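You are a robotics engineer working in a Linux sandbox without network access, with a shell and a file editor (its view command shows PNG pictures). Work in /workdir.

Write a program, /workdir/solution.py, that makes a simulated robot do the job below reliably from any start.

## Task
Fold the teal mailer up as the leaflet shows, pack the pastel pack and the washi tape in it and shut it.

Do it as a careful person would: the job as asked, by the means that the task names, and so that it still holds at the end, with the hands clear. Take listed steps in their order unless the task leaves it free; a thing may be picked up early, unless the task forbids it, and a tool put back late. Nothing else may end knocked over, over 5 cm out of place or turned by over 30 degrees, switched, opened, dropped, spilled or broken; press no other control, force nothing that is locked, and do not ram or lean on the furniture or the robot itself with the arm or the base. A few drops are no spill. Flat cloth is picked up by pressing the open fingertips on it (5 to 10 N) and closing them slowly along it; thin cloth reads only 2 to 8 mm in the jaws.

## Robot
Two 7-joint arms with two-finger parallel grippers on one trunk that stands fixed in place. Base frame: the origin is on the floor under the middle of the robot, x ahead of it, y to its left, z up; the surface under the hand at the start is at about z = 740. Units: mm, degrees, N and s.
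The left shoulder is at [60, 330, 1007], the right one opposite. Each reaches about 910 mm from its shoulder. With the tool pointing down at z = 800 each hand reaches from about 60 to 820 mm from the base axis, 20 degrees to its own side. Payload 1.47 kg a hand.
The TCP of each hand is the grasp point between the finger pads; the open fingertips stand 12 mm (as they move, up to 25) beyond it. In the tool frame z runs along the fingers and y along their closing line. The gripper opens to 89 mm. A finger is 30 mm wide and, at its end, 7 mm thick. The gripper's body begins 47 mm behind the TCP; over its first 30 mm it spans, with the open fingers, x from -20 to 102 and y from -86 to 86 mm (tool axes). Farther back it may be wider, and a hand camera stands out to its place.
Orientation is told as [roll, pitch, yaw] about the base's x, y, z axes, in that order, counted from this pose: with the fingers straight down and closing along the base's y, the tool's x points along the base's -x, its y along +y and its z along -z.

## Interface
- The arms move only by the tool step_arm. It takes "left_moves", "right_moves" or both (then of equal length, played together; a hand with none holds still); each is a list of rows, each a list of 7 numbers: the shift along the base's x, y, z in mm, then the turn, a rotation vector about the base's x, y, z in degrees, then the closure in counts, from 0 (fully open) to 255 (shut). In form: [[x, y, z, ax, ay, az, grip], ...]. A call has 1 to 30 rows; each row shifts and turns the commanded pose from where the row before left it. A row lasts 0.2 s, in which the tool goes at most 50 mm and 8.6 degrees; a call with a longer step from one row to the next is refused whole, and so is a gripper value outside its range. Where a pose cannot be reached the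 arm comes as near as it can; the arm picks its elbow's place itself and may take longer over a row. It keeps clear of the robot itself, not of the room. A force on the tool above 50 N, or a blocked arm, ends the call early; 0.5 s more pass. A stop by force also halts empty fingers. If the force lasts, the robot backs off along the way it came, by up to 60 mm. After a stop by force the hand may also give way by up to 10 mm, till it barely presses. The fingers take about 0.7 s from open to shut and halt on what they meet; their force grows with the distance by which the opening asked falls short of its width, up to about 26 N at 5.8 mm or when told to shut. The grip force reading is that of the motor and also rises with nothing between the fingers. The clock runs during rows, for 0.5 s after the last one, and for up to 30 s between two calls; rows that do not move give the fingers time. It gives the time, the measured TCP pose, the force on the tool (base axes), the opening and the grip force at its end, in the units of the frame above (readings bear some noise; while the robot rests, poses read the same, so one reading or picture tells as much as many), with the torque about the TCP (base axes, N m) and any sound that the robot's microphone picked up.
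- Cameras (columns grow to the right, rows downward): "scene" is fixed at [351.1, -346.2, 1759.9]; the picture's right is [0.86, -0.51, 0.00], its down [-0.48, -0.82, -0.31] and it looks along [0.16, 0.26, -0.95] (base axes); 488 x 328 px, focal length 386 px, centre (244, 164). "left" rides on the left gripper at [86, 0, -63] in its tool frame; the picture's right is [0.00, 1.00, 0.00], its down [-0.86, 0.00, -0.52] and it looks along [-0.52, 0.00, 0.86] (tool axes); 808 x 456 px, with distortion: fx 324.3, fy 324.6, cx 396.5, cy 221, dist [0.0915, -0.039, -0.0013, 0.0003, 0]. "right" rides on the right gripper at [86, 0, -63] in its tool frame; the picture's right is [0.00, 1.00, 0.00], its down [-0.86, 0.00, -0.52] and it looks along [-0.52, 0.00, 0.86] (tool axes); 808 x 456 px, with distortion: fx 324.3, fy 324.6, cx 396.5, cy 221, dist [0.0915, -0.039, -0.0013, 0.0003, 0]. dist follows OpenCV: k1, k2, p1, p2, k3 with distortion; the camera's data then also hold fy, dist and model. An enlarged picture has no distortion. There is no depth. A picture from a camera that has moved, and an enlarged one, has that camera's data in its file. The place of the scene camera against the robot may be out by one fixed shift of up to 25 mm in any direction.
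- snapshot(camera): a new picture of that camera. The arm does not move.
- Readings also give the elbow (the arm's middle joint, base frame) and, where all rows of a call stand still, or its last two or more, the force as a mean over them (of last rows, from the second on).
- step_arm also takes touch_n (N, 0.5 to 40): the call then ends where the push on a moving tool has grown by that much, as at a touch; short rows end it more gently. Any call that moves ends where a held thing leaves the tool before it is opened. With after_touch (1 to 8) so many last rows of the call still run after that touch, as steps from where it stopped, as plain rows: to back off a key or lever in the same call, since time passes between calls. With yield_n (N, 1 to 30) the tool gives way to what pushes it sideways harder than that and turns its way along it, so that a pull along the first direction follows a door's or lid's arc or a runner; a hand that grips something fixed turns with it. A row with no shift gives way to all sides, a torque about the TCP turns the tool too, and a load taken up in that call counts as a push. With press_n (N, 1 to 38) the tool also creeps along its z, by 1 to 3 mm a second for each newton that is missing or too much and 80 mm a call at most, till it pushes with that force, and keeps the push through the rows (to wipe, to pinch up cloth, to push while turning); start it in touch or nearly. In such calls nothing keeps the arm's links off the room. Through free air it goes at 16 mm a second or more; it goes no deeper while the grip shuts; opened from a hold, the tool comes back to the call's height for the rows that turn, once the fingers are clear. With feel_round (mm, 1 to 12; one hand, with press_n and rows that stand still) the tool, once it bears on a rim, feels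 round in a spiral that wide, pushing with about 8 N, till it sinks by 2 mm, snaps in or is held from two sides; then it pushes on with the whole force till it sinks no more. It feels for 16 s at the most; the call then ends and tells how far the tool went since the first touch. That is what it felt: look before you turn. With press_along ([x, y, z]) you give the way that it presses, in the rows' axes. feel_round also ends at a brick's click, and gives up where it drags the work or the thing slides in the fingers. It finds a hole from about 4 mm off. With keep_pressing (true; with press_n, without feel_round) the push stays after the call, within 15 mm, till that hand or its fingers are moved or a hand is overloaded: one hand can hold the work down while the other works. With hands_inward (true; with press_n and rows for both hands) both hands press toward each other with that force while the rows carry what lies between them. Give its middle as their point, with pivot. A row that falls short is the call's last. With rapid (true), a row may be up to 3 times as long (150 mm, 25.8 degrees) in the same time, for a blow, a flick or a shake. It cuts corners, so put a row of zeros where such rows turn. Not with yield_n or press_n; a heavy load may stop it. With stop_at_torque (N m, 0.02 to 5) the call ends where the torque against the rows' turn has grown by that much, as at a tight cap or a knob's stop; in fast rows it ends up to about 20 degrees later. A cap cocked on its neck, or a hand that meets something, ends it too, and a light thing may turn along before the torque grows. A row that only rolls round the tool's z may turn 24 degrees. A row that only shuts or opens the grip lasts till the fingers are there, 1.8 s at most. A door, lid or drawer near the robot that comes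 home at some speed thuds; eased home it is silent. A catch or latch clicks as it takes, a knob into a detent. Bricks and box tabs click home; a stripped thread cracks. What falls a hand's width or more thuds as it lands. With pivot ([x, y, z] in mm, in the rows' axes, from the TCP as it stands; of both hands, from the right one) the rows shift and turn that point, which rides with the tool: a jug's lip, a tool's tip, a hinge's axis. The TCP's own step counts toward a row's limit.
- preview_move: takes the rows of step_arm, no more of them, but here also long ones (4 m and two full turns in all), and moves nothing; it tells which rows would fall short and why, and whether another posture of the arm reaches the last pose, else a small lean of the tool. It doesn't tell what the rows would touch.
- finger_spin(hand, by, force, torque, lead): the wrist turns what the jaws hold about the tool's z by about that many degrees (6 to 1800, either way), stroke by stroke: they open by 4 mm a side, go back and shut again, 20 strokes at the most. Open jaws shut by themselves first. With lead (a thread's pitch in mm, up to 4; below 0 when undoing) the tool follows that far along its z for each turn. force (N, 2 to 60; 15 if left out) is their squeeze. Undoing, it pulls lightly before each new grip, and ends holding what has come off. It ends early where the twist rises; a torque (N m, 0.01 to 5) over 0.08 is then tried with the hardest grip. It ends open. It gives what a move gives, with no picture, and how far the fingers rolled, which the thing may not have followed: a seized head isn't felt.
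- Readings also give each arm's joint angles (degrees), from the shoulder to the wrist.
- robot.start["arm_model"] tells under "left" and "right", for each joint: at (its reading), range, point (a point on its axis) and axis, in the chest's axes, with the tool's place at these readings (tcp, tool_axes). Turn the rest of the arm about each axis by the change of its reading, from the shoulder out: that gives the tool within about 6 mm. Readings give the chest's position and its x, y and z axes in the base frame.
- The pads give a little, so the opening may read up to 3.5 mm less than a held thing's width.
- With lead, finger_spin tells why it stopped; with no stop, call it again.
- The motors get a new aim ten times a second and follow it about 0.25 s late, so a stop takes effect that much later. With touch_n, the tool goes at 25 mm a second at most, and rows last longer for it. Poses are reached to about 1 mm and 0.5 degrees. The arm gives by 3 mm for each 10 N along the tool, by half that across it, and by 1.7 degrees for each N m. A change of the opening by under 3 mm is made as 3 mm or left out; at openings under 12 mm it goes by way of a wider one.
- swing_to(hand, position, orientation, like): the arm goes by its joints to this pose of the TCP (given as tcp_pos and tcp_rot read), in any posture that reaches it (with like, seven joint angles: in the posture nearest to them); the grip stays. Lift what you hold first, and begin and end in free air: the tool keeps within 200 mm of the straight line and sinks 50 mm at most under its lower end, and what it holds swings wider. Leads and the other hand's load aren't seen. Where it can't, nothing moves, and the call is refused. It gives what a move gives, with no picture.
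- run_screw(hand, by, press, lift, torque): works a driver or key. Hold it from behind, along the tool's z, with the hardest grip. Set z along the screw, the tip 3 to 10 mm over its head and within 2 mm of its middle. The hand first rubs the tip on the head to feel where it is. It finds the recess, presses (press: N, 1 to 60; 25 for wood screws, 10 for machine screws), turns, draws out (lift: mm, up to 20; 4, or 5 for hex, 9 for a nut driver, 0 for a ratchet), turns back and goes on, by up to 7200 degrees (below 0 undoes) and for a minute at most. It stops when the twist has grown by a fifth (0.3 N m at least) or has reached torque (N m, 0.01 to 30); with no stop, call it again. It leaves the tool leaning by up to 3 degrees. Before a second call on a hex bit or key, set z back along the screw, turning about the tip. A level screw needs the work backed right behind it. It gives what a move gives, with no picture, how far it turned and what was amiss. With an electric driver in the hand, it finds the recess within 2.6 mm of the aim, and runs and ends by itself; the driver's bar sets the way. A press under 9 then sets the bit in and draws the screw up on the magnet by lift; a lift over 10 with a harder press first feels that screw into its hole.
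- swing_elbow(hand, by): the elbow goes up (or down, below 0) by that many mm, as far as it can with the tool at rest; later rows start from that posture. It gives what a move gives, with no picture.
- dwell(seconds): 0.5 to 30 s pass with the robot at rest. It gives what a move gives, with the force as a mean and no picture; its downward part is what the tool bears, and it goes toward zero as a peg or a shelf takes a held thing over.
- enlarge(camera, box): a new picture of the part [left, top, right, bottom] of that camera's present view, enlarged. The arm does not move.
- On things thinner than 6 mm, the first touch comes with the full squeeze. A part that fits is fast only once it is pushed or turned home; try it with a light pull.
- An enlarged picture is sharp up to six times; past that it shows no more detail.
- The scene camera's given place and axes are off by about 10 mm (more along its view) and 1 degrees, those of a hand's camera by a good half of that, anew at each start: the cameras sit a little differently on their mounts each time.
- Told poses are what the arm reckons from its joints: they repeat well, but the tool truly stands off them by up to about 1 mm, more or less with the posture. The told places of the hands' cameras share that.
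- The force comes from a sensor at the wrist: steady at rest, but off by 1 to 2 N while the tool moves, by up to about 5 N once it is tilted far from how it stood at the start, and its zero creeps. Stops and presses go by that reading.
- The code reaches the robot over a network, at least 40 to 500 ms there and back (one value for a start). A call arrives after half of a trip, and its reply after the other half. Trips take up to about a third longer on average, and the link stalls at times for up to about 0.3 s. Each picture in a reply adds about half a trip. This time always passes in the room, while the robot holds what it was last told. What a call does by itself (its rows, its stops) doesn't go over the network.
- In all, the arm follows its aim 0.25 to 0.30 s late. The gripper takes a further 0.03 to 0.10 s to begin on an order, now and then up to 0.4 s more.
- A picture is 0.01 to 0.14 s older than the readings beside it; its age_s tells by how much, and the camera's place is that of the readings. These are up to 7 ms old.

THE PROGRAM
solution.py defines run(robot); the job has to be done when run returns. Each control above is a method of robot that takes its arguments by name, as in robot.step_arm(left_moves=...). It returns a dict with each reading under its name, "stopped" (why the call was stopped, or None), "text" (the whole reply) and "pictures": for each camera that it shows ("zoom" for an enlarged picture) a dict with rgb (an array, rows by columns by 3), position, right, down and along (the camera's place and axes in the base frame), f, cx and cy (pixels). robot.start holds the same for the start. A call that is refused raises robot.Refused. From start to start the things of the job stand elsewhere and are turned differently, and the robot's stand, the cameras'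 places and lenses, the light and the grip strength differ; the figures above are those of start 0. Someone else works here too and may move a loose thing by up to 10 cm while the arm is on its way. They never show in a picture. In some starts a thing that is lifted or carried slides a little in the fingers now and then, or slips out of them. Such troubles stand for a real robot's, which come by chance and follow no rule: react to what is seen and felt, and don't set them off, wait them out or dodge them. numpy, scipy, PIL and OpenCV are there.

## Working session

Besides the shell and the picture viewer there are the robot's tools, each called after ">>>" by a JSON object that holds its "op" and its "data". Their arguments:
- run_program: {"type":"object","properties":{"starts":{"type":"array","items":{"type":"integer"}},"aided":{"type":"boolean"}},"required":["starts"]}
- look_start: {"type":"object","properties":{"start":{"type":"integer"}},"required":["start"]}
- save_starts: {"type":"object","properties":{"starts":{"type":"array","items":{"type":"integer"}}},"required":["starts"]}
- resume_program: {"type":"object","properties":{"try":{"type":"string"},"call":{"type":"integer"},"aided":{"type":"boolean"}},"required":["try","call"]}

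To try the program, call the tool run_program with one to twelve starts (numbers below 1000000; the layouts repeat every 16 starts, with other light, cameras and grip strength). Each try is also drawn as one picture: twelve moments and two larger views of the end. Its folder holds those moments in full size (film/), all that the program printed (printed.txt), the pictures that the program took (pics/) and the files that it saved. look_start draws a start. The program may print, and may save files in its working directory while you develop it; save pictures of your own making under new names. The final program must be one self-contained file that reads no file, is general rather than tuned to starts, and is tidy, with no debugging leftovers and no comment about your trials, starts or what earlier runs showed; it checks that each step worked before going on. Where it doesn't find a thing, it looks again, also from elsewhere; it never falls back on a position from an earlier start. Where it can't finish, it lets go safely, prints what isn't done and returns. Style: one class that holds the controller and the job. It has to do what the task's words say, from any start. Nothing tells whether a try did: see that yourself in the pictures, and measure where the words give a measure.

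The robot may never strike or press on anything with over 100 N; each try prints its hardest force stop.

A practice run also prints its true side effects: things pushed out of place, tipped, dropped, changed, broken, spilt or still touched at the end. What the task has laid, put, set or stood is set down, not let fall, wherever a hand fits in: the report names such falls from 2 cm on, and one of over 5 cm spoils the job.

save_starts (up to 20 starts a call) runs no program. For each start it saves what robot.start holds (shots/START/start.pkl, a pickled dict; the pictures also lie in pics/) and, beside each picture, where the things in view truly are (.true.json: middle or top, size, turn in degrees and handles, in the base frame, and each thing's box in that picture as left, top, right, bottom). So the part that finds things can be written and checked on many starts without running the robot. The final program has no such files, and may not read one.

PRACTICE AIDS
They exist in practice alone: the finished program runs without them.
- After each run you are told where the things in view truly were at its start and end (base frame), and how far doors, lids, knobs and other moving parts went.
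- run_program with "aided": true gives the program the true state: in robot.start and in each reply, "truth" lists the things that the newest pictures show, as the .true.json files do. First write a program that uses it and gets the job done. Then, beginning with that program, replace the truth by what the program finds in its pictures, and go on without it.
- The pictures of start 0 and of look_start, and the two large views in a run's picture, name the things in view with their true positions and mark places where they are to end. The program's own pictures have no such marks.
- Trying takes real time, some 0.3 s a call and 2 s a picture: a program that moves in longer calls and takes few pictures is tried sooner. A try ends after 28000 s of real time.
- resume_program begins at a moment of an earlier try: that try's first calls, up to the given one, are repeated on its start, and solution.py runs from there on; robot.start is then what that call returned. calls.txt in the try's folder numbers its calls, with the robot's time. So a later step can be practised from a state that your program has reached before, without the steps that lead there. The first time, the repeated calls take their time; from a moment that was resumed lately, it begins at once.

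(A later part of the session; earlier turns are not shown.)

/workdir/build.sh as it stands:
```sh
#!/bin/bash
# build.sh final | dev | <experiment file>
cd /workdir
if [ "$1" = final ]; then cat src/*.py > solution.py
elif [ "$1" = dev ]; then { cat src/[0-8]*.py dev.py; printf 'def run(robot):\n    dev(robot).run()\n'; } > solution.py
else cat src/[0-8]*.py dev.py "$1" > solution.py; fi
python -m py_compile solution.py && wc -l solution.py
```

```bash
cd /workdir && cat src/40_fold.py src/50_pack.py src/60_shut.py src/90_run.py dev.py
```

```text
    # ------------------------------------------------------------------ folding the box

    def fold_box(self):
        self.raise_front_and_back()
        self.fold_ear(-LEAD, 1)
        self.fold_ear(-LEAD, -1)
        self.hold_front(-LEAD, 65, ahead=-10)
        self.release_front(LEAD)
        self.fold_ear(LEAD, -1)
        self.fold_ear(LEAD, 1)
        self.raise_side(LEAD)
        self.move(-LEAD, way(ahead=-15))
        self.release_front(-LEAD)
        self.gather_ears(-LEAD)
        self.roll_side(LEAD)
        self.move(-LEAD, way(z=100), way(220, 0, 150))
        self.find_box(LEAD, [-LEAD])
        self.swing(LEAD, self.box, 200, -60, 260, 270)
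        self.hold_front(LEAD, 55)
        self.raise_side(-LEAD)
        self.roll_side(-LEAD)
        self.move(-LEAD, way(230, -20, 160))
        self.release_front(LEAD)

    def raise_front_and_back(self):
        """Crease the back wall by swinging the base up and over by its front wall, then crease the front wall."""
        k, s, base = LEAD, 65, 2 * HALF_DEPTH

        def under_front(angle, depth, gap=0.0):
            v = HALF_DEPTH - (base + WALL) * cosd(angle) + depth * sind(35) - gap
            return way(s, v, (base + WALL) * sind(angle) - depth * cosd(35), turn=270, ahead=-35, finger=1, width=60)

        def swung(angle, ahead, radius=base):
            return way(s, HALF_DEPTH - radius * cosd(angle), 1.5 + radius * sind(angle), turn=270, ahead=ahead, deep=PINCH)

        self.move_both({k: [way(s + 40, -40, 90, turn=270, ahead=-10, finger=1, width=60), under_front(0, -30, 15)],
                        -k: [way(115, 100, 60, turn=180, width=OPEN)]})
        self.hold_down(-k, 115, 100)
        self.move(k, under_front(0, 18, 15), under_front(0, 18, 3), step=15)
        self.move(k, *[under_front(angle, 18 + angle / 7) for angle in np.linspace(0, 55, 13)])
        self.move(k, {**swung(55, -35), **way(width=CARD, squeeze=True)}, step=7)
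        self.jaws(k, CARD, squeeze=True)
        self.check(not self.lost(k), "the front wall is not in the jaws")
        self.move(k, *[swung(angle, angle - 90) for angle in np.linspace(55, 82, 8)])
        radius = base
        while self.force(k)[2] < 7 and radius > base - 9:
            radius -= 1.5
            self.move(k, swung(82, -8, radius))
        self.move(-k, way(115, 104, 14), way(125, 140, 60), way(260, 150, 160, turn=150))
        self.move(k, *[swung(angle, max(angle - 100, 0) / 4, radius) for angle in np.linspace(82, 132, 10)])
        self.wait(3.5)
        self.move(k, *[swung(angle, np.interp(angle, (80, 100, 132), (-35, -15, 8)), radius)
                       for angle in np.linspace(132, 80, 12)])
        self.move(k, *[way(s, HALF_DEPTH - 140 * cosd(angle), 3 + base * sind(angle), ahead=-min(angle, 45) * 7 / 9)
                       for angle in np.linspace(75, 0, 13)])
        self.box = vec(self.work_x(), self.box[1], SQUARE)
        self.move(k, way(s, -HALF_DEPTH, CARD, turn=270, deep=PINCH), step=20)
        self.move(k, way(ahead=32))
        self.wait(3.5)
        self.move(k, way(ahead=-10))
        self.check(not self.lost(k), "the front wall has left the jaws")

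    def hold_down(self, k, s, v, depth=13):
        """Press the card on the table with open fingertips; the arm's give makes the force."""
        spot = placed(self.box, (k * s, v, CARD))
        outward = vec(spot[0] - 60, spot[1] + 330 * k, 0)
        u, low_v, z = seen_from(self.box, spot - depth * (outward / np.linalg.norm(outward) / 2 + (0, 0, 1)))
        self.move(k, way(s, v, CARD + 15))
        before = self.force(k)[2]
        self.move(k, way(s, v, CARD + 2), way(k * u, low_v, z), step=7)
        self.check(self.force(k)[2] - before > 5, "the blank is not held down")

    def hold_front(self, k, s, ahead=0):
        """Pinch the front wall from above."""
        v = -HALF_DEPTH + 60 * sind(ahead)
        self.move(k, way(s + 90, v, 90, turn=270, out=8, ahead=ahead, deep=PINCH, width=40), way(s, v, 62),
                  way(s, -HALF_DEPTH, CARD))
        self.jaws(k, CARD, squeeze=True)
        self.check(1 < self.opening(k) < 7, "the front wall is not in the jaws")

    def release_front(self, k):
        self.jaws(k, 40)
        u, v, _ = seen_from(self.box, self.goal[k][:3] - 62 * tool_pose(self.goal[k])[1][:, 2])
        self.move(k, way(v=v, z=62), way(k * u + 90, v, 90))

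    def crease(self, k, entry, sweep, top):
        """Push a flap round to an angle far past square and hold it there, so that it stays about square."""
        self.move(k, *entry, *[sweep(angle) for angle in np.linspace(0, top, 15)])
        self.wait(3)
        pushing = self.force(k)
        self.move(k, *[sweep(angle) for angle in np.linspace(top, 70, 7)])
        self.note("crease", pushing - self.force(k))

    def fold_ear(self, k, end):
        """Fold in the ear on side k of the back wall (end 1) or the front wall (end -1)."""
        crease_v, top, twist = (77, 155, 40) if end > 0 else (68, 152, 0)

        def sweep(angle):
            v = crease_v - 40 * sind(angle) + 16 * np.clip(2 * cosd(angle), -1, 1)
            return way(95.5 + 40 * cosd(angle) + 6 * sind(angle), end * v, 28, out=45,
                       turn=180 + twist * np.clip((angle - 50) / 70, 0, 1))

        entry = [way(190, end * 115, 75, turn=180, out=45, width=0), way(175, end * 115, 28), way(135, end * 115, 28)]
        self.crease(k, entry, sweep, top)
        self.move(k, way(s=190, z=75))

    def raise_side(self, k):
        """While the other hand holds the front wall, get under the side flap and crease its wall and top."""
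        def under(angle, gap):
            return way(102 + 135 * cosd(angle) - gap, angle / 2 - 50, 135 * sind(angle) - gap - 4)

        self.move(-k, way(z=66, ahead=0))
        self.move(k, way(235, -110, 90, turn=180, out=45, width=0), way(205, -100, 14), way(205, -50, 14))
        self.move(-k, way(z=CARD), step=20)
        self.move(k, under(28, 24), under(36, 21), under(45, 18), way(156, -20, 86), way(130, -10, 88), way(104, 0, 86))
        self.move(k, way(78, 0, 85), step=8)
        self.wait(2)
        self.move(k, way(102, 0, 92), way(160, 0, 100), way(190, 0, 150))

    def gather_ears(self, k):
        """Draw the front and back walls upright by the ears of side k; this also holds the box."""
        self.move(k, way(97, 6, 100, turn=270, width=75), way(97, 6, 74))
        for width, v, z in ((75, 6, 66), (62, 2, 62), (46, 0, 57), (34, 0, 52), (24, 0, 44)):
            self.move(k, way(97, v, z, width=width))

    def roll_side(self, k):
        """Roll the inner wall down over the ears with one finger, pinch the walls together and press the tabs home."""
        def inner(s, z, width, lean=0):
            return way(s, -5, z, turn=0, out=-lean, finger=1, width=width)

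        self.move(k, *[inner(s, z, 60) for s, z in ((195, 160), (195, 94), (150, 94), (68, 96), (48, 84), (42, 68),
                                                    (43, 55), (44, 40))])
        self.move(k, inner(50, 26, 56, 5), inner(53, 22, 56, 10), inner(62, 14, 47, 10), inner(69, 11, 40, 10))
        for stage in ([inner(76, 12, 32, 10)], [inner(82, 13, 24, 10)], [inner(87, 13, 16, 5)], [inner(91, 12, 6)] * 3):
            self.move(k, *stage)
            self.check(np.linalg.norm(self.force(k)) < 25, "an inner wall jams")
        self.check(7 < self.opening(k) < 13, "an inner wall does not lie against its outer wall")
        self.jaws(k, 40)
        self.move(k, way(z=90))
        self.move(k, way(94, -5, 90, turn=0, width=0), way(z=72), way(z=63), way(z=55))
        self.move(k, way(z=110))

    # ------------------------------------------------------------------ packing

    def hand_for(self, thing):
        return -1 if self.things[thing][1] > WORK_Y else 1

    def find_thing(self, thing):
        """Look for the pack or the tape all over the table."""
        for v, s in ((430, 170), (380, 300), (520, 330), (400, 420)):
            for k in HAND:
                self.move(k, way(z=320, frame=ROBOT))
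            for view in self.overview(v, s):
                self.things[thing] = self.spot(view, thing, (560, 0), 620)
                if self.things[thing] is not None:
                    return
        raise RuntimeError(f"the {thing} is not to be seen")

    def over(self, k, thing, pose, z, **more):
        """A waypoint over a thing, with the jaws across it."""
        turn = 0 if thing == TAPE else (-k * pose[2] + 10) % 180 - 10
        turn = turn if thing == TAPE else wrap(-k * pose[2] + 90 - 80, 180) + 80
        return way(0, 0, z, frame=(pose[0], pose[1], SQUARE), turn=turn, **more)

    def pick(self, thing):
        """Take a thing from the table, looking at it till the fingers go down; the hand that holds it."""
        width = SIZE[thing][0]
        for _ in range(6):
            k, planned = self.hand_for(thing), self.things[thing]
            if np.linalg.norm(self.tip(k)[:2] - planned[:2]) > 30:
                self.move(k, way(z=max(self.height(k), 130), frame=ROBOT), self.over(k, thing, planned, 130, width=OPEN))
            self.move(k, self.over(k, thing, planned, 45, width=OPEN))
            pose = self.things[thing] = self.spot(self.look(k), thing, planned, 30)
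            if pose is None:
                self.move(k, way(z=240, frame=ROBOT))
                self.things[thing] = self.spot(self.look(k), thing, planned, 220)
                if self.things[thing] is None:
                    self.find_thing(thing)
                continue
            if np.linalg.norm(pose[:2] - planned[:2]) > 12:
                continue
            self.move(k, self.over(k, thing, pose, 28, width=width + 22))
            if self.feel_down(k, 8, push=5) is None:
                self.jaws(k, width, squeeze=True)
                if abs(self.opening(k) - width + 1.5) < 5:
                    return k
                self.jaws(k, OPEN)
            self.move(k, way(z=45, frame=ROBOT))
        raise RuntimeError(f"the {thing} cannot be taken")

    def set_down(self, k, thing, floor=0.0):
        """Lower a held thing till it bears and let it go; False, still holding it, if it bears too high."""
        z = self.feel_down(k, floor - 3)
        if z is not None and z > floor + 15:
            return False
        self.jaws(k, SIZE[thing][0] + 7)
        return True

    def set_aside(self, thing, k, spots):
        """Move a thing to the first of the spots that has the table under it."""
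        while spots and abs(spots[0][1]) > abs(self.things[thing][1]):
            beyond = (spots[0][0], spots[0][1] - 25 * k, SQUARE)
            self.move(k, way(z=130, frame=ROBOT), way(0, 0, 130, turn=45, width=0, frame=beyond), way(z=30, frame=ROBOT))
            z = self.feel_down(k, -8)
            self.move(k, way(z=60, frame=ROBOT))
            if z is not None and z > -4:
                break
            spots = [spot for spot in spots if abs(spot[1]) < abs(spots[0][1]) - 15]
        self.check(spots, f"there is no room for the {thing}")
        k = self.pick(thing)
        spot = vec(*spots[0][:2], self.things[thing][2])
        self.move(k, way(z=20, frame=ROBOT), way(0, 0, frame=(*spot[:2], SQUARE)), step=20)
        self.check(self.set_down(k, thing), f"the {thing} cannot be set down")
        self.move(k, way(z=130, frame=ROBOT))
        self.things[thing] = spot

    def pack_things(self):
        """The pack goes in near the middle, where the hand fits, and is pushed aside to make room for the tape."""
        self.find_box(LEAD)
        self.retire(LEAD)
        k = self.put_in(PACK, 13)
        self.move(k, way(z=45), way(-27, 0, 45, width=0), way(z=8))
        self.move(k, way(18), step=8)
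        self.move(k, way(10), way(z=100))
        view = self.find_box(k)
        self.note("pack", self.spot(view, PACK, self.box, 100, CARD + HEIGHT))
        self.retire(k)
        k = self.put_in(TAPE, 17)
        self.move(k, way(z=100))
        view = self.find_box(k)
        self.note("pack", self.spot(view, PACK, self.box, 100, CARD + HEIGHT))
        self.note("tape", self.spot(view, TAPE, self.box, 100, CARD + HEIGHT))
        self.retire(k)

    def retire(self, k):
        """Take a hand from over the mailer to its own side."""
        self.move(k, way(s=260, v=-30))

    def put_in(self, thing, s):
        k = self.pick(thing)
        self.move(k, way(z=25, frame=ROBOT), way(215, 0, 25, turn=0), way(200, 0, 90), way(s, 0, 90), step=25)
        self.note("held", self.spot(self.look(k), thing, self.tip(k), 30, self.height(k) + HEIGHT - 5), self.tip(k))
        self.check(self.set_down(k, thing, CARD), f"the {thing} does not go in")
        return k

    # ------------------------------------------------------------------ shutting

    def fold_lid_flaps(self):
        k = LEAD
        self.swing(k, self.box, 260, -30, 280, 270)
        self.swing(-k, self.box, 260, -30, 280, 270)
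        self.move(k, way(190, 20, 220, turn=270, out=45, width=50), way(150, HALF_DEPTH, 211), way(70, HALF_DEPTH, 131))
        self.jaws(k, CARD, squeeze=True)
        self.check(1 < self.opening(k) < 7, "the lid is not in the jaws")
        self.fold_tuck(-k)
        self.fold_wing(-k)
        self.move(-k, way(190, -70, 150, turn=270, out=8))
        self.hold_front(-k, 55)
        self.jaws(k, 50)
        self.move(k, way(150, HALF_DEPTH, 211))
        self.fold_wing(k)
        self.release_front(-k)

    def fold_tuck(self, k):
        def sweep(angle):
            return way(20, HALF_DEPTH - 44 * sind(angle) + 6.5 * np.clip(3 * cosd(angle), -1, 1),
                       183.5 + 44 * cosd(angle) + CARD / 2 * sind(angle))

        self.crease(k, [way(150, 0, 275, turn=270, width=0), way(20, 90, 275), way(20, 85, 227)], sweep, 148)
        self.move(k, way(180, 0, 240))

    def fold_wing(self, k):
        def sweep(angle):
            return way(87.5 + 40 * cosd(angle) + 5 * sind(angle),
                       HALF_DEPTH - 6 * cosd(angle) - 40 * sind(angle) + 16 * np.clip(2 * cosd(angle), -1, 1), 118)

        self.crease(k, [way(190, 95, 170, turn=180, out=60, width=0), way(170, 95, 118), way(128, 95, 118)], sweep, 155)
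        self.move(k, way(s=190, z=150))

    def shut_lid(self):
        """One hand lowers the lid; the other stops the box from sliding, then guides the tuck flap inside."""
        guide, lid = LEAD, -LEAD

        def on_lid(angle):
            return way(0, HALF_DEPTH + 15 - 80 * cosd(angle) + CARD / 2 * sind(angle),
                       64 + 80 * sind(angle) + CARD / 2 * cosd(angle))

        self.move(lid, way(150, 0, 230, turn=200, width=50), way(0, 100, 230, turn=180), way(0, 95, 144))
        self.move(guide, way(130, -100, 150, turn=90, ahead=-20), way(0, -95, 70, ahead=-40),
                  way(0, -85, 14, ahead=-48), way(0, -67, 14))
        self.move(lid, *[on_lid(angle) for angle in np.linspace(90, 36, 8)])
        self.move(guide, way(0, -105, 30), way(0, -105, 92))
        self.move(lid, on_lid(30))
        self.move(guide, way(0, -54, 92), step=10)
        self.move(lid, *[on_lid(angle) for angle in np.linspace(30, 22, 4)])
        self.move(guide, way(0, -100, 100), way(130, -100, 150, ahead=-20))
        self.move(lid, *[on_lid(angle) for angle in (15, 8, 0, -4)])
        self.wait(3)
        self.move(lid, way(z=110), step=10)
        self.wait(3)
        self.move(lid, way(v=-30))
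        z = self.feel_down(lid, 55, push=1.5)
        self.move(lid, way(z=200), way(200))
        self.check(z is not None and z < 69, "the lid does not stay shut")

    # ------------------------------------------------------------------ the job

    def note(self, *what):
        pass

    def run(self):
        steps = [("lay the mailer out", self.prepare), ("fold the box", self.fold_box),
                 ("pack the things", self.pack_things), ("fold the lid's flaps", self.fold_lid_flaps),
                 ("shut the lid", self.shut_lid)]
        for done, (name, step) in enumerate(steps):
            try:
                step()
            except (RuntimeError, self.robot.Refused) as trouble:
                print(f"Stopped, as {trouble}. Not done: {', '.join(name for name, _ in steps[done:])}.")
                return
        print("The mailer is folded, packed and shut.")


def run(robot):
    MailerJob(robot).run()
import sys, pickle
np.set_printoptions(precision=1,suppress=True,linewidth=250)
class Spy:
    """logs every call with the truth, if there is one"""
    def __init__(s,robot):
        s.r=robot; s.start=robot.start; s.Refused=robot.Refused; s.n=0; s.T={}; s.A={}; s.f=open('log.txt','w'); s.job=None; s.t=0; s.eat(robot.start); s.P={}
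    def eat(s,r):
        for t in r.get('truth',[]) or []: s.T[t['name'].replace('teal mailer ','')]=t
    def log(s,*a): print(*a,file=s.f,flush=True)
    def __getattr__(s,name):
        def call(**kw):
            fr=sys._getframe(1); st=[]
            while fr:
                if fr.f_code.co_name not in('play','move','move_both','<listcomp>','<dictcomp>','<module>','run','_run_code','run_path','_run_module_code','_run_module_as_main','look'): st.append((fr.f_code.co_name,fr.f_lineno))
                fr=fr.f_back
            s.n+=1; tag='<'.join(f'{a}:{b}' if i<2 else a for i,(a,b) in enumerate(st[:2]))
            try: r=getattr(s.r,name)(**kw)
            except Exception as e: s.log(s.n,tag,'REFUSED',e); raise
            s.eat(r); j=s.job; s.t=r.get('time_s',s.t)
            if name=='snapshot': return r
            o=[s.n,'t%.0f'%s.t,tag]
            fr=j.box if j.box is not None else ROBOT; old=j.reading; j.reading=r
            for k in HAND:
                if HAND[k]+'_moves' in kw or kw.get('hand')==HAND[k] or np.linalg.norm(j.force(k))>6:
                    p=seen_from(fr,j.tip(k))*(k,1,1); F=j.force(k)@turned((0,0,fr[2]))*(k,1,1); q=j.read(k,'joint angles')
                    o+=[HAND[k][0].upper(),'%.0f,%.0f,%.0f'%tuple(p),'F%.1f,%.1f,%.1f'%tuple(F),'w%.1f'%j.opening(k),'q%d,%d,%d,%d'%(q[0],q[2],q[5],q[6])]
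            j.reading=old
            if 'teal mailer' in s.T:
                m=s.T['teal mailer']; d=seen_from(fr,m['centre']); o+=['| d%.0f,%.0f,%.0f'%(d[0],d[1],wrap(m['yaw']-fr[2]))+(' tilt%d'%m['tilt'] if m['tilt']>2 else '')]
                for k,t in sorted(s.T.items()):
                    if 'now' in t and abs(t['now']-s.A.get(k,0))>2.5: s.A[k]=t['now']; o.append(''.join(w[0] for w in k.split())+'=%.0f'%t['now'])
                for k in (PACK,TAPE):
                    if k in s.T:
                        t=s.T[k]; c=np.array(t['centre']+[t['yaw'],t['tilt']])
                        if k not in s.P or abs(c-s.P[k]).max()>2.5: s.P[k]=c; o.append(k.split()[1]+'@%.0f,%.0f,%.0f'%tuple(seen_from(fr,c[:3]))+'/%.0f/%.0f'%(wrap(c[3]-fr[2]),c[4]))
            o+=['#'+l[:110] for l in r['text'].split('\n') if not l.startswith(('left_','right_','chest','time_s','stops so far')) and 'joints allow' not in l and 'as much as was asked' not in l]
            s.log(*o); return r
        return call
class Dev(MailerJob):
    def note(self,*a): self.robot.log('   note',*a)
    def fit_mailer(self,views,pose,flat_sides=None,calibrate=False):
        self.quality=None; p=super().fit_mailer(views,pose,flat_sides,calibrate); m=self.robot.T.get('teal mailer')
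        self.note('fit',p,self.quality,'err',None if p is None or m is None else p-(*m['centre'][:2],m['yaw']))
        if flat_sides is not None or p is None: pickle.dump(([{a:b for a,b in v.items() if a!='teal'} for v in views],pose,flat_sides,m),open('fit%03d.pkl'%self.robot.n,'wb'))
        return p
    def state(self): return dict(box=None if self.box is None else self.box.tolist(),edge=self.edge,things={k:None if v is None else v.tolist() for k,v in self.things.items()},mount={k:v.tolist() for k,v in self.mount.items()},grip=self.grip,yaw={k:float(self.goal[k][3]) for k in HAND})
    def restore(self,st):
        self.box=np.array(st['box']); self.edge=st['edge']; self.things={k:np.array(v) for k,v in st['things'].items()}; self.mount={k:np.array(v) for k,v in st['mount'].items()}; self.grip=st['grip']
        for k in HAND: self.goal[k][3]=st['yaw'][k]; self.settle(k)
def marked(name):
    def step(self,*a,**k):
        with open('states.txt','a') as f: print(self.robot.n,name,a,'|',repr(self.state()).replace('np.float64',''),file=f)
        return getattr(MailerJob,name)(self,*a,**k)
    setattr(Dev,name,step)
for _n in('fold_box','raise_side','roll_side','pack_things','fold_lid_flaps','shut_lid','fold_ear'): marked(_n)
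def dev(robot):
    s=Spy(robot)
    if 'left_tcp_pos' not in robot.start: s.start=robot.dwell(seconds=.5)
    s.job=Dev(s); return s.job
```

```bash
cd /workdir && ./build.sh dev
```

```text
1024 solution.py
```

>>> {"op": "run_program", "data": {"starts": [22], "aided": true}}

```text
start 22: the program ran to its end; ended at 278 s after 134 calls; force stops 0; side effects: swap box front is still touched; swap box right side is still touched; swap box right inner is still touched; picture: runs/045_start22/film.png
truly, at the start (base frame, mm): teal mailer middle [578.0, 28.0, 741.0], turned -54.0 degrees; pastel pack middle [531.0, 381.0, 749.0], turned 167.0 degrees; teal mailer inside top [582.0, 30.0, 743.0], turned -54.0 degrees; washi tape middle [543.0, -285.0, 749.0], turned -82.0 degrees; teal mailer right front ear middle [577.0, -125.0, 741.0], turned to -0.0 degrees (shut 90.0, open 0.0); teal mailer front wall middle [504.0, -27.0, 741.0], turned to 0.0 degrees (shut 90.0, open 0.0); teal mailer left inner wall middle [460.0, 189.0, 741.0], turned to 0.0 degrees (shut 90.0, open 0.0); teal mailer left wall top middle [481.0, 161.0, 741.0], turned to 0.0 degrees (shut 90.0, open 0.0); teal mailer left outer wall middle [501.0, 133.0, 741.0], turned to 0.0 degrees (shut 90.0, open 0.0); teal mailer left front ear middle [432.0, 72.0, 741.0], turned to -0.0 degrees (shut 90.0, open 0.0); teal mailer left back ear middle [580.0, 181.0, 741.0], turned to 0.0 degrees (shut 90.0, open 0.0); teal mailer right outer wall middle [656.0, -77.0, 741.0], turned to 0.0 degrees (shut 90.0, open 0.0); teal mailer right wall top middle [676.0, -105.0, 741.0], turned to 0.0 degrees (shut 90.0, open 0.0); teal mailer right inner wall middle [697.0, -132.0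, 741.0], turned to 0.0 degrees (shut 90.0, open 0.0); teal mailer left lid wing middle [662.0, 227.0, 741.0], turned to 0.0 degrees (shut 90.0, open 0.0); teal mailer back wall middle [654.0, 83.0, 741.0], turned to -0.0 degrees (shut 90.0, open 0.0)
truly, at the end (base frame, mm): teal mailer middle [473.0, -40.0, 742.0], turned -88.0 degrees; pastel pack middle [531.0, 381.0, 749.0], turned 167.0 degrees; teal mailer inside top [477.0, -40.0, 743.0], turned -88.0 degrees; washi tape middle [548.0, -340.0, 749.0], turned -81.0 degrees; teal mailer right outer wall middle [477.0, -139.0, 773.0], turned to 88.2 degrees (shut 90.0, open 0.0); teal mailer right wall top middle [477.0, -140.0, 808.0], turned to 17.3 degrees (shut 90.0, open 0.0); teal mailer right inner wall middle [476.0, -109.0, 803.0], turned to 89.1 degrees (shut 90.0, open 0.0); teal mailer right front ear middle [443.0, -137.0, 772.0], turned to 89.4 degrees (shut 90.0, open 0.0); teal mailer right back ear middle [528.0, -134.0, 781.0], turned to 88.6 degrees (shut 90.0, open 0.0); teal mailer left front ear middle [435.0, 54.0, 773.0], turned to 89.1 degrees (shut 90.0, open 0.0); teal mailer front wall middle [411.0, -43.0, 773.0], turned to 89.3 degrees (shut 90.0, open 0.0); teal mailer left inner wall middle [468.0, 81.0, 809.0], turned to 61.6 degrees (shut 90.0, open 0.0); teal mailer left outer wall middle [468.0, 82.0, 763.0], turned to 40.8 degrees (shut 90.0, open 0.0); teal mailer left wall top middle [467.0, 106.0, 787.0], turned to 41.3 degrees (shut 90.0, open 0.0); teal mailer back wall middle [549.0, -37.0, 770.0], turned to 62.2 degrees (shut 90.0, open 0.0); teal mailer left back ear middle [521.0, 59.0, 782.0], turned to 85.1 degrees (shut 90.0, open 0.0)
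truly, parts that move: teal mailer right front ear turns from 90 (shut) to 0 (open) degrees: -0 at the start, -0 to 154.3 on the way, 89.4 at the end; teal mailer front wall turns from 90 (shut) to 0 (open) degrees: 0 at the start, -32.3 to 121.5 on the way, 89.3 at the end; teal mailer left inner wall turns from 90 (shut) to 0 (open) degrees: 0 at the start, 0 to 111.1 on the way, 61.6 at the end; teal mailer left wall top turns from 90 (shut) to 0 (open) degrees: 0 at the start, 0 to 79 on the way, 41.3 at the end; teal mailer left outer wall turns from 90 (shut) to 0 (open) degrees: 0 at the start, -1.8 to 90.6 on the way, 40.8 at the end; teal mailer left front ear turns from 90 (shut) to 0 (open) degrees: -0 at the start, -0 to 155.8 on the way, 89.1 at the end; teal mailer left back ear turns from 90 (shut) to 0 (open) degrees: 0 at the start, 0 to 149.2 on the way, 85.1 at the end; teal mailer right outer wall turns from 90 (shut) to 0 (open) degrees: 0 at the start, -1.2 to 90.5 on the way, 88.2 at the end
Stopped, as an inner wall does not lie against its outer wall. Not done: fold the box, pack the things, fold the lid's flaps, shut the lid.
```

```bash
cd /workdir && cat runs/045_start22/log.txt | cut -c1-260
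```

```text
1 t1 swing:316<overview:463 L 170,430,338 F0.1,0.3,0.0 w88.8 q52,-24,83,-150 | d-28,578,36 pack@-381,531,9/-103/0 tape@285,543,9/8/0
2 t3 swing:316<overview:463 R 170,430,338 F0.2,-0.2,-0.2 w88.8 q52,-24,83,-150 | d-28,578,36
5 t6 find_blank:474<prepare:506 L 190,520,259 F0.3,0.4,-0.1 w88.8 q40,-23,70,-73 R 141,520,259 F0.1,-0.1,-0.3 w88.8 q44,-22,71,-68 | d-28,578,36
   note fit [579.2  28.2 -53.6] (476, np.int64(506), array([204., 272.])) err [1.2 0.2 0.4]
8 t14 feel_table_edge:522<prepare:510 L 192,-274,15 F0.0,-0.2,0.1 w0.0 q58,0,26,-31 R 155,-275,260 F0.0,0.0,0.2 w88.8 q41,-27,70,-72 | d-1,-1,-0
9 t16 feel_down:311<feel_table_edge:524 L 192,-274,-10 F0.2,0.0,0.0 w0.0 q58,0,21,-30 | d-1,-1,-0
10 t21 feel_table_edge:525<prepare:510 L 136,-198,-11 F0.6,-0.6,0.4 w0.0 q49,-1,25,-43 | d-1,-1,-0
11 t24 feel_table_edge:527<prepare:510 L 212,-66,200 F-0.2,-0.3,-0.2 w0.0 q39,-11,62,-60 | d-1,-1,-0
12 t27 set_aside:843<make_room:639 R 300,-257,31 F0.4,0.1,1.0 w0.0 q28,-33,39,-153 | d-1,-1,-0
13 t30 feel_down:311<set_aside:844 R 300,-257,-0 F-0.5,-0.6,0.7 w0.0 q25,-30,35,-155 | d-1,-1,-0
14 t31 set_aside:845<make_room:639 R 299,-257,59 F-0.3,-0.0,-0.6 w0.0 q28,-33,42,-150 | d-1,-1,-0
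15 t34 pick:811<set_aside:850 R 231,-216,130 F-0.1,-0.2,0.1 w88.8 q8,-3,50,-175 | d-1,-1,-0
16 t35 pick:812<set_aside:850 R 231,-216,45 F0.1,0.1,0.3 w88.8 q7,-2,37,-175 | d-1,-1,-0
18 t37 pick:822<set_aside:850 R 231,-215,28 F-0.0,-0.4,0.1 w68.9 q7,-2,35,-175 | d-1,-1,-0
19 t38 feel_down:311<pick:823 R 231,-214,8 F-0.1,-0.1,0.0 w68.9 q4,0,33,-174 | d-1,-1,-0
20 t40 jaws:304<pick:824 R 231,-214,4 F-0.3,-0.3,0.0 w46.8 q4,0,33,-174 | d-1,-1,-0
21 t42 set_aside:852<make_room:639 R 278,-242,20 F-0.3,-0.3,-0.1 w46.8 q-14,13,36,-175 | d-1,-1,-0 tape@277,-243,25/-27/0
22 t44 feel_down:311<set_down:833 R 279,-242,3 F-0.5,-0.2,1.4 w46.8 q-14,12,33,-174 | d-1,-1,-0 tape@278,-244,9/-27/0
23 t45 jaws:304<set_down:836 R 279,-242,4 F0.1,-0.1,0.2 w54.0 q-14,12,33,-174 | d-1,-1,-0
24 t46 set_aside:854<make_room:639 R 279,-242,130 F-0.2,-0.1,0.5 w54.0 q-35,35,52,-175 | d-1,-1,-0
25 t51 slide_blank:559<prepare:517 L 172,92,170 F0.1,-0.2,-0.2 w0.0 q25,-13,59,47 R 173,-91,171 F-0.1,0.1,0.1 w0.0 q-14,37,66,-8 | d-1,-1,-0
   note fit [577.4  28.1 -53.1] (120, np.int64(181), array([33., 87.])) err [-0.6  0.1  0.9]
28 t53 slide_blank:563<prepare:517 L 170,95,11 F0.2,-0.6,0.0 w0.0 q25,-13,36,42 R 173,-92,13 F0.1,0.0,-0.1 w0.0 q-9,30,46,-3 | d0,0,-1
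29 t55 feel_down:311<slide_blank:564 L 170,95,-0 F-0.1,-0.2,0.2 w0.0 q25,-12,35,41 | d0,0,-1
30 t57 feel_down:311<slide_blank:564 R 173,-91,-0 F-0.1,-0.5,0.4 w0.0 q-8,29,45,-3 | d0,0,-1
31 t58 slide_blank:566<prepare:517 L 159,83,-0 F1.1,-0.2,1.8 w0.0 q26,-12,34,44 R 161,-79,-0 F0.4,-0.4,1.3 w0.0 q-6,28,45,-1 | d0,0,-1
32 t62 slide_blank:567<prepare:517 L 87,33,-0 F1.1,-0.6,1.9 w0.0 q27,-4,37,21 R 75,-288,-0 F2.3,0.3,3.9 w0.0 q-12,32,23,27 | d-4,-125,-36
33 t64 slide_blank:569<prepare:517 L 163,83,171 F-0.2,-0.0,0.4 w0.0 q27,-4,61,22 R 163,-83,169 F-0.3,0.1,0.0 w0.0 q-11,30,58,9 | d1,3,1
   note fit [473.4 -43.4 -89. ] (118, np.int64(184), array([34., 84.])) err [-1.6  0.6 -0. ]
36 t68 push_to_edge:588<prepare:513 L 172,91,8 F-0.0,0.0,0.2 w0.0 q25,-3,39,20 R 172,92,8 F0.4,-0.1,0.0 w0.0 q-10,24,38,25 | d1,2,0
37 t69 feel_down:311<push_to_edge:589 L 172,91,-0 F0.0,-0.6,0.7 w0.0 q25,-3,37,20 | d1,2,0
38 t71 feel_down:311<push_to_edge:589 R 172,92,-0 F-0.2,-0.4,0.6 w0.0 q-10,23,37,25 | d1,2,0
39 t72 push_to_edge:591<prepare:513 L 161,89,-0 F1.3,-0.7,2.7 w0.0 q26,-3,38,22 R 160,89,-0 F1.1,0.5,2.1 w0.0 q-9,24,37,26 | d1,2,0
40 t74 push_to_edge:593<prepare:513 L 161,79,-0 F0.4,1.3,2.6 w0.0 q27,-3,35,23 R 160,78,-0 F-0.1,1.6,2.6 w0.0 q-10,25,33,27 | d-0,-0,0
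41 t76 push_to_edge:594<prepare:513 L 165,82,170 F-0.4,0.1,-0.6 w0.0 q27,-3,59,23 R 164,82,169 F0.7,-0.5,-0.9 w0.0 q-14,30,58,16 | d-0,-0,0
   note fit [444.5 -42.6 -89.8] (149, np.int64(236), array([ 46., 103.])) err [-2.5  0.4  0.2]
44 t82 raise_front_and_back:676<fold_box:644 L 66,-157,24 F-0.6,1.0,0.0 w60.5 q156,-75,14,127 R 115,100,60 F-0.4,0.0,0.1 w88.4 q-8,29,43,30 | d0,3,-0
45 t83 hold_down:708<raise_front_and_back:678 R 115,100,17 F-0.4,0.3,0.1 w88.4 q-6,26,38,33 | d0,3,-0
46 t84 hold_down:710<raise_front_and_back:678 R 113,99,1 F-2.9,1.4,16.8 w89.7 q-5,25,34,33 | d0,3,-0
47 t86 raise_front_and_back:679<fold_box:644 L 65,-118,-14 F-0.7,0.6,-0.4 w60.5 q133,-57,1,119 R 113,99,1 F-3.0,1.0,16.9 w89.7 q-5,25,34,34 | d0,2,-0
48 t89 raise_front_and_back:680<fold_box:644 L 65,-31,132 F-1.4,-0.7,-1.1 w60.5 q142,-92,23,111 R 114,99,-0 F-2.4,2.2,15.9 w90.3 q-5,25,34,34 | d1,28,-2 tilt52 bw=51 fw=5
49 t91 raise_front_and_back:681<fold_box:644 L 64,-9,101 F-4.6,3.9,-0.1 w3.1 q147,-92,23,113 R 114,99,-0 F-1.9,1.0,16.6 w90.3 q-5,25,35,33 | d2,27,-1 tilt52
50 t92 jaws:304<raise_front_and_back:682 L 64,-9,101 F-4.5,3.9,0.0 w3.1 q147,-92,23,113 R 114,99,-0 F-2.0,1.0,16.4 w90.3 q-5,25,35,33 | d2,27,-1 tilt52
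51 t94 raise_front_and_back:684<fold_box:644 L 63,41,123 F-2.1,-4.8,1.5 w3.1 q108,-79,56,104 R 114,99,-0 F-2.0,2.4,14.8 w90.3 q-5,25,35,33 | d3,51,-1 tilt78 bw=78
52 t95 raise_front_and_back:688<fold_box:644 L 63,42,123 F-1.8,-5.3,3.2 w3.1 q108,-79,56,104 R 114,99,-0 F-1.6,2.0,15.6 w90.3 q-5,25,35,33 | d3,51,-1 tilt78
53 t96 raise_front_and_back:688<fold_box:644 L 63,42,123 F-1.3,-6.1,5.3 w3.1 q108,-79,56,104 R 114,99,-0 F-1.7,2.0,14.9 w90.3 q-5,25,35,33 | d3,52,-1 tilt78
54 t97 raise_front_and_back:688<fold_box:644 L 63,42,123 F-0.4,-7.7,9.2 w3.1 q108,-79,56,104 R 114,99,-0 F-1.8,2.5,14.9 w90.3 q-5,25,35,33 | d3,52,-1 tilt78
55 t99 raise_front_and_back:689<fold_box:644 L 64,46,123 F-1.7,-1.9,6.1 w2.7 q108,-79,56,105 R 260,150,160 F-0.1,-0.5,-0.7 w88.4 q-25,31,58,-19 | d2,58,-0 tilt78
56 t102 raise_front_and_back:690<fold_box:644 L 66,143,96 F-0.6,1.9,8.2 w2.7 q59,-54,85,98 | d-0,103,-0 tilt131 bw=130 fw=-32
57 t106 wait:307<raise_front_and_back:691 L 66,144,95 F-0.2,2.4,7.8 w2.7 q59,-54,85,98 | d-0,103,-0 tilt131
58 t109 raise_front_and_back:692<fold_box:644 L 64,43,124 F0.5,-1.4,9.4 w2.7 q137,-91,21,110 | d1,52,-0 tilt82 bw=82 fw=-27
59 t113 raise_front_and_back:694<fold_box:644 L 64,-79,3 F0.5,-0.6,1.2 w3.1 q117,-72,45,104 | d1,-16,-0 bw=60 fw=89
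60 t114 raise_front_and_back:697<fold_box:644 L 65,-61,3 F0.1,-0.9,1.0 w2.7 q103,-66,48,99 | d0,1,0
61 t115 raise_front_and_back:698<fold_box:644 L 65,-61,3 F-1.0,-0.9,1.1 w2.7 q64,-47,91,96 | d0,-0,0 fw=121
62 t119 wait:307<raise_front_and_back:699 | d0,-0,0
63 t121 raise_front_and_back:700<fold_box:644 L 66,-60,3 F0.1,0.5,0.1 w2.7 q114,-69,34,103 | d0,1,0 bw=63 fw=80
64 t127 crease:728<fold_ear:744 R 62,44,28 F0.8,-0.3,0.2 w0.0 q-31,44,31,5 | d-1,1,1 bw=59 rbe=151
65 t131 wait:307<crease:729 | d-1,1,1
66 t134 crease:731<fold_ear:744 R 115,50,28 F-0.5,0.2,-0.2 w0.0 q-40,45,35,-21 | d0,1,0 rbe=87
   note crease [-1.1 -1.  -0.2]
67 t135 fold_ear:745<step:1016 R 190,50,75 F-0.1,-0.2,-0.6 w0.0 q-48,44,49,-22 | d0,-0,0
68 t140 crease:728<fold_ear:744 R 63,-33,28 F-0.4,0.6,-0.1 w0.0 q-41,55,28,-42 | d-1,1,0 rfe=154
69 t144 wait:307<crease:729 | d0,-0,0
70 t146 crease:731<fold_ear:744 R 115,-41,28 F-0.1,0.1,-1.1 w0.0 q-48,53,35,-46 | d0,-0,0 rfe=88
   note crease [ 0.2 -0.4  0.7]
71 t147 fold_ear:745<step:1016 R 190,-41,75 F-0.2,0.1,-0.6 w0.0 q-57,49,53,-46 | d0,-0,0
72 t152 hold_front:716<fold_box:647 R 65,-61,3 F-0.0,-0.4,-0.1 w39.9 q-57,92,46,67 | d0,-0,0
73 t153 jaws:304<hold_front:718 R 64,-62,2 F-0.6,-1.5,-0.5 w3.1 q-57,92,46,67 | d0,-0,0
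74 t154 jaws:304<release_front:722 L 66,-61,3 F-0.5,0.1,-0.3 w39.9 q114,-69,34,104 | d0,1,-1
75 t156 release_front:724<fold_box:648 L 155,-72,90 F-0.5,-0.2,-0.2 w39.9 q145,-111,45,98 | d0,1,-1
76 t163 crease:728<fold_ear:744 L 75,-21,28 F0.8,0.0,-0.7 w0.0 q154,-128,22,-40 | d1,1,-1 lfe=132
77 t164 crease:728<fold_ear:744 L 63,-32,28 F-0.0,0.6,-0.6 w0.0 q154,-126,19,-41 | d0,1,-1 lfe=156
78 t168 wait:307<crease:729 | d0,1,0
79 t170 crease:731<fold_ear:744 L 115,-41,28 F-0.4,-0.6,-0.9 w0.0 q146,-126,26,-45 | d1,1,-1 lfe=89
   note crease [1.2 0.5 0.5]
80 t171 fold_ear:745<step:1016 L 190,-41,74 F-0.1,-0.5,-0.6 w0.0 q131,-125,44,-43 | d1,1,-1
81 t176 crease:728<fold_ear:744 L 63,44,27 F0.8,-1.1,-0.8 w0.0 q160,-136,24,11 | d2,2,-1 lbe=149
82 t180 wait:307<crease:729 | d2,2,-1
83 t183 crease:731<fold_ear:744 L 115,51,28 F-0.5,-0.2,-0.5 w0.0 q148,-131,26,-15 | d1,1,-1 lbe=86
   note crease [-1.   1.  -0.1]
84 t184 fold_ear:745<step:1016 L 190,51,75 F-0.4,-0.3,-0.7 w0.0 q136,-129,39,-17 | d1,1,-1
85 t185 raise_side:752<step:1016 R 64,-62,66 F-0.1,-0.8,-0.1 w2.7 q-60,82,63,76 | d0,-9,0 tilt31 fw=59
86 t188 raise_side:753<step:1016 L 205,-50,14 F-0.8,-2.4,0.1 w0.0 q129,-124,31,-48 | d2,-4,-2 tilt30 low=3
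87 t190 raise_side:754<step:1016 R 65,-61,3 F0.6,0.3,1.0 w3.1 q-69,95,56,71 | d0,1,0 fw=89 liw=7 low=14 lwt=8
88 t192 raise_side:755<step:1016 L 104,0,85 F0.7,-0.7,-0.7 w0.0 q140,-120,31,-28 | d0,1,0 lbe=88 liw=4 low=88 lwt=5
89 t193 raise_side:756<step:1016 L 80,1,86 F3.5,0.3,0.5 w0.0 q144,-120,27,-25 | d2,1,0 lbe=95 lfe=94 liw=12 low=91 lwt=30
90 t196 wait:307<raise_side:757 | d2,1,0
91 t197 raise_side:758<step:1016 L 191,-0,150 F-0.4,-0.2,-0.7 w0.0 q123,-120,56,-32 | d-1,0,0 lfe=89 liw=1 low=48 lwt=14
92 t199 fold_box:652<step:1016 R 65,-61,3 F0.6,-0.1,-0.1 w2.7 q-52,93,38,66 | d1,2,-1 fw=75
93 t200 jaws:304<release_front:722 R 65,-61,3 F-0.2,0.0,-0.2 w39.9 q-52,93,38,66 | d1,2,-1 fw=69
94 t202 release_front:724<fold_box:653 R 164,-77,91 F0.2,-0.5,0.2 w39.9 q-38,57,53,63 | d1,2,-1 lbe=85
95 t203 gather_ears:762<fold_box:654 R 97,7,74 F-0.3,-0.4,-0.3 w74.8 q-84,102,57,78 | d1,2,-1
96 t204 gather_ears:764<fold_box:654 R 96,7,67 F0.2,-0.8,2.8 w75.6 q-84,103,56,78 | d1,2,-1
97 t205 gather_ears:764<fold_box:654 R 97,3,64 F-0.2,-0.3,5.1 w60.5 q-83,102,56,78 | d1,2,-1 bw=72
98 t206 gather_ears:764<fold_box:654 R 97,1,59 F-0.4,0.0,4.4 w43.3 q-83,102,56,78 | d1,2,-1 bw=81 fw=78
99 t208 gather_ears:764<fold_box:654 R 97,2,55 F-0.5,-0.4,6.3 w33.2 q-83,103,55,78 | d1,2,-1 bw=87 fw=83
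100 t209 gather_ears:764<fold_box:654 R 97,3,49 F1.0,-0.6,10.1 w24.4 q-84,104,54,77 | d1,2,-1 bw=91 fw=90 l=-5
101 t215 roll_side:771<step:1016 L 97,-5,95 F0.7,-0.5,0.0 w60.1 q155,-122,49,-133 R 96,2,48 F-0.2,-1.1,7.7 w24.4 q-84,104,54,77 | d1,2,-1 lbe=90 low=90 lwt=19
102 t217 roll_side:771<step:1016 L 44,-5,40 F-0.1,-0.2,2.3 w60.9 q163,-123,49,-116 R 96,2,48 F-0.7,-0.2,7.0 w24.8 q-84,104,54,77 | d2,2,-1 liw=53 lwt=68
103 t218 roll_side:773<step:1016 L 69,-5,12 F-1.4,0.3,1.6 w39.9 q167,-121,62,-108 R 96,2,48 F-0.2,-0.9,7.5 w24.8 q-84,104,54,77 | d2,2,-1 liw=80 lwt=79
104 t220 roll_side:775<step:1016 L 76,-5,12 F-2.1,-0.6,-0.4 w32.3 q166,-121,62,-108 R 96,2,48 F-0.4,-0.9,7.5 w24.8 q-84,104,54,77 | d2,2,-1 liw=87
105 t221 roll_side:775<step:1016 L 82,-5,13 F-2.9,-0.3,0.1 w24.4 q166,-121,62,-109 R 96,2,48 F-0.8,-1.1,7.2 w24.8 q-84,104,54,77 | d1,2,-1 liw=96 lwt=75
106 t223 roll_side:775<step:1016 L 87,-5,14 F-1.9,-0.3,-0.1 w16.4 q160,-119,56,-110 | d1,3,-1 liw=107 lwt=69 #stopped in row 1 (left hand): the held thing left the tool; the commanded pose is now the measured one
107 t224 roll_side:775<step:1016 L 87,-5,13 F-2.0,-0.4,-0.1 w16.4 q160,-119,56,-110 R 97,2,47 F-0.3,-1.0,10.5 w24.8 q-84,104,54,77 | d1,3,-1
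108 t225 roll_side:775<step:1016 L 91,-5,13 F-0.5,-0.4,2.7 w9.7 q156,-117,51,-111 R 97,2,47 F-0.2,-1.0,8.9 w25.2 q-84,104,54,77 | d1,3,-1 liw=111
109 t227 jaws:304<roll_side:778 L 75,-5,13 F-1.3,-0.9,1.0 w39.9 q156,-117,51,-111 R 97,2,47 F-0.2,-1.1,8.9 w25.2 q-84,104,54,77 | d1,3,-1 liw=101 lwt=63
110 t229 roll_side:779<step:1016 L 75,-5,90 F-0.5,-0.4,-0.1 w39.9 q149,-107,59,-116 R 97,2,46 F-0.4,-0.7,7.4 w24.8 q-84,104,54,77 | d-3,4,-1 liw=62 low=51 lwt=42 rbe=82 rfe=85
111 t231 roll_side:780<step:1016 L 93,-4,64 F3.3,-4.3,20.0 w0.0 q151,-110,57,-114 R 97,1,46 F-0.6,-0.2,6.4 w24.8 q-84,104,54,77 | d-3,4,-1 liw=78 low=32 lwt=49
112 t232 roll_side:781<step:1016 L 95,-5,110 F-0.4,-0.3,-0.2 w0.0 q147,-104,61,-117 R 97,2,46 F-0.1,-0.4,7.2 w24.8 q-84,104,54,77 | d-3,4,-1 liw=62 low=40 lwt=42
113 t234 fold_box:656<step:1016 R 221,-1,148 F-0.4,-0.1,0.0 w23.1 q-77,78,63,69 | d-3,4,-1 bw=70 fw=69 lbe=86 l=-1
114 t236 find_box:492<fold_box:657 L 41,-10,280 F-0.5,-0.4,-0.2 w88.8 q156,-100,82,-110 | d-3,4,-1
   note fit [473.  -43.7 -87.1] (47, np.int64(71), array([20., 27.])) err [-11.   -3.7   3.9]
116 t242 swing:316<fold_box:658 L 200,-60,247 F-0.4,-0.2,0.3 w88.8 q52,-22,68,126 | d-3,11,-4
117 t245 hold_front:716<fold_box:659 L 55,-62,3 F-0.2,-0.0,0.1 w39.7 q57,-16,29,117 | d-3,11,-4
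118 t246 jaws:304<hold_front:718 L 53,-62,5 F0.3,-0.1,3.2 w3.1 q57,-16,29,118 | d-7,-1,0 bw=67 fw=90
119 t247 raise_side:752<step:1016 L 55,-63,66 F-0.3,-0.3,-0.4 w2.7 q58,-18,39,124 | d-8,-10,0 tilt30 bw=62 fw=60
120 t252 raise_side:753<step:1016 R 205,-51,12 F-0.2,0.2,-0.7 w0.0 q-54,43,44,-50 | d-8,-10,0 tilt30
121 t253 raise_side:754<step:1016 L 54,-61,5 F0.8,0.0,2.8 w3.1 q56,-15,29,118 | d-9,0,0 fw=89 riw=6 row=11 rwt=7
122 t255 raise_side:755<step:1016 R 104,-0,84 F1.0,-0.3,0.1 w0.0 q-45,51,45,-36 | d-9,0,0 rbe=85 rfe=89 row=82
123 t257 raise_side:756<step:1016 R 81,0,84 F4.2,0.8,0.2 w0.0 q-42,52,42,-35 | d-10,1,0 rbe=93 rfe=92 riw=11 row=90 rwt=19
124 t259 wait:307<raise_side:757 | d-10,1,0
125 t261 raise_side:758<step:1016 R 190,-1,149 F-0.4,0.3,-0.5 w0.0 q-56,48,64,-37 | d-8,-1,0 rfe=88 riw=1 row=48 rwt=7
126 t268 roll_side:771<step:1016 R 96,-4,94 F1.0,-0.5,1.2 w60.1 q8,13,44,-160 | d-8,-1,0 row=90 rwt=10
127 t269 roll_side:771<step:1016 R 39,-4,43 F-5.4,-1.1,5.7 w64.9 q12,15,36,-151 | d-6,0,0 rbe=90 riw=84 rwt=21
128 t271 roll_side:773<step:1016 R 63,-2,18 F-3.2,-2.0,14.8 w53.1 q18,11,40,-138 | d-6,0,0 riw=91 rwt=16
129 t272 roll_side:775<step:1016 R 67,-2,19 F-6.4,-1.2,13.3 w52.5 q18,11,40,-138 | d-6,0,0
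130 t273 roll_side:775<step:1016 R 73,-2,20 F-7.8,-1.3,13.7 w49.6 q18,11,40,-139 | d-6,0,0
131 t274 roll_side:775<step:1016 L 51,-61,4 F-6.9,1.6,0.7 w3.1 q56,-15,29,118 R 77,-2,21 F-11.5,-1.0,12.4 w49.1 q14,13,36,-144 | d-5,0,-1 riw=88
132 t275 roll_side:775<step:1016 R 78,-2,22 F0.8,-0.4,3.1 w48.1 q10,15,32,-151 | d-4,-1,0 #stopped in row 3 (right hand): the held thing left the tool; the commanded pose is now the measured one
133 t277 roll_side:775<step:1016 L 50,-61,5 F-0.3,-0.0,-0.9 w2.7 q56,-15,30,118 R 80,-2,23 F0.7,-0.4,3.7 w46.4 q10,15,33,-151 | d-4,0,-1 #stopped in row 3 (right hand): the held thing left the tool; the commanded pose is now the measured one
134 t278 roll_side:775<step:1016 L 50,-60,5 F-7.0,0.7,-0.3 w3.1 q56,-15,30,118 R 81,-1,23 F-10.1,-4.0,21.2 w46.0 q10,15,32,-151 | d-4,0,-1
```

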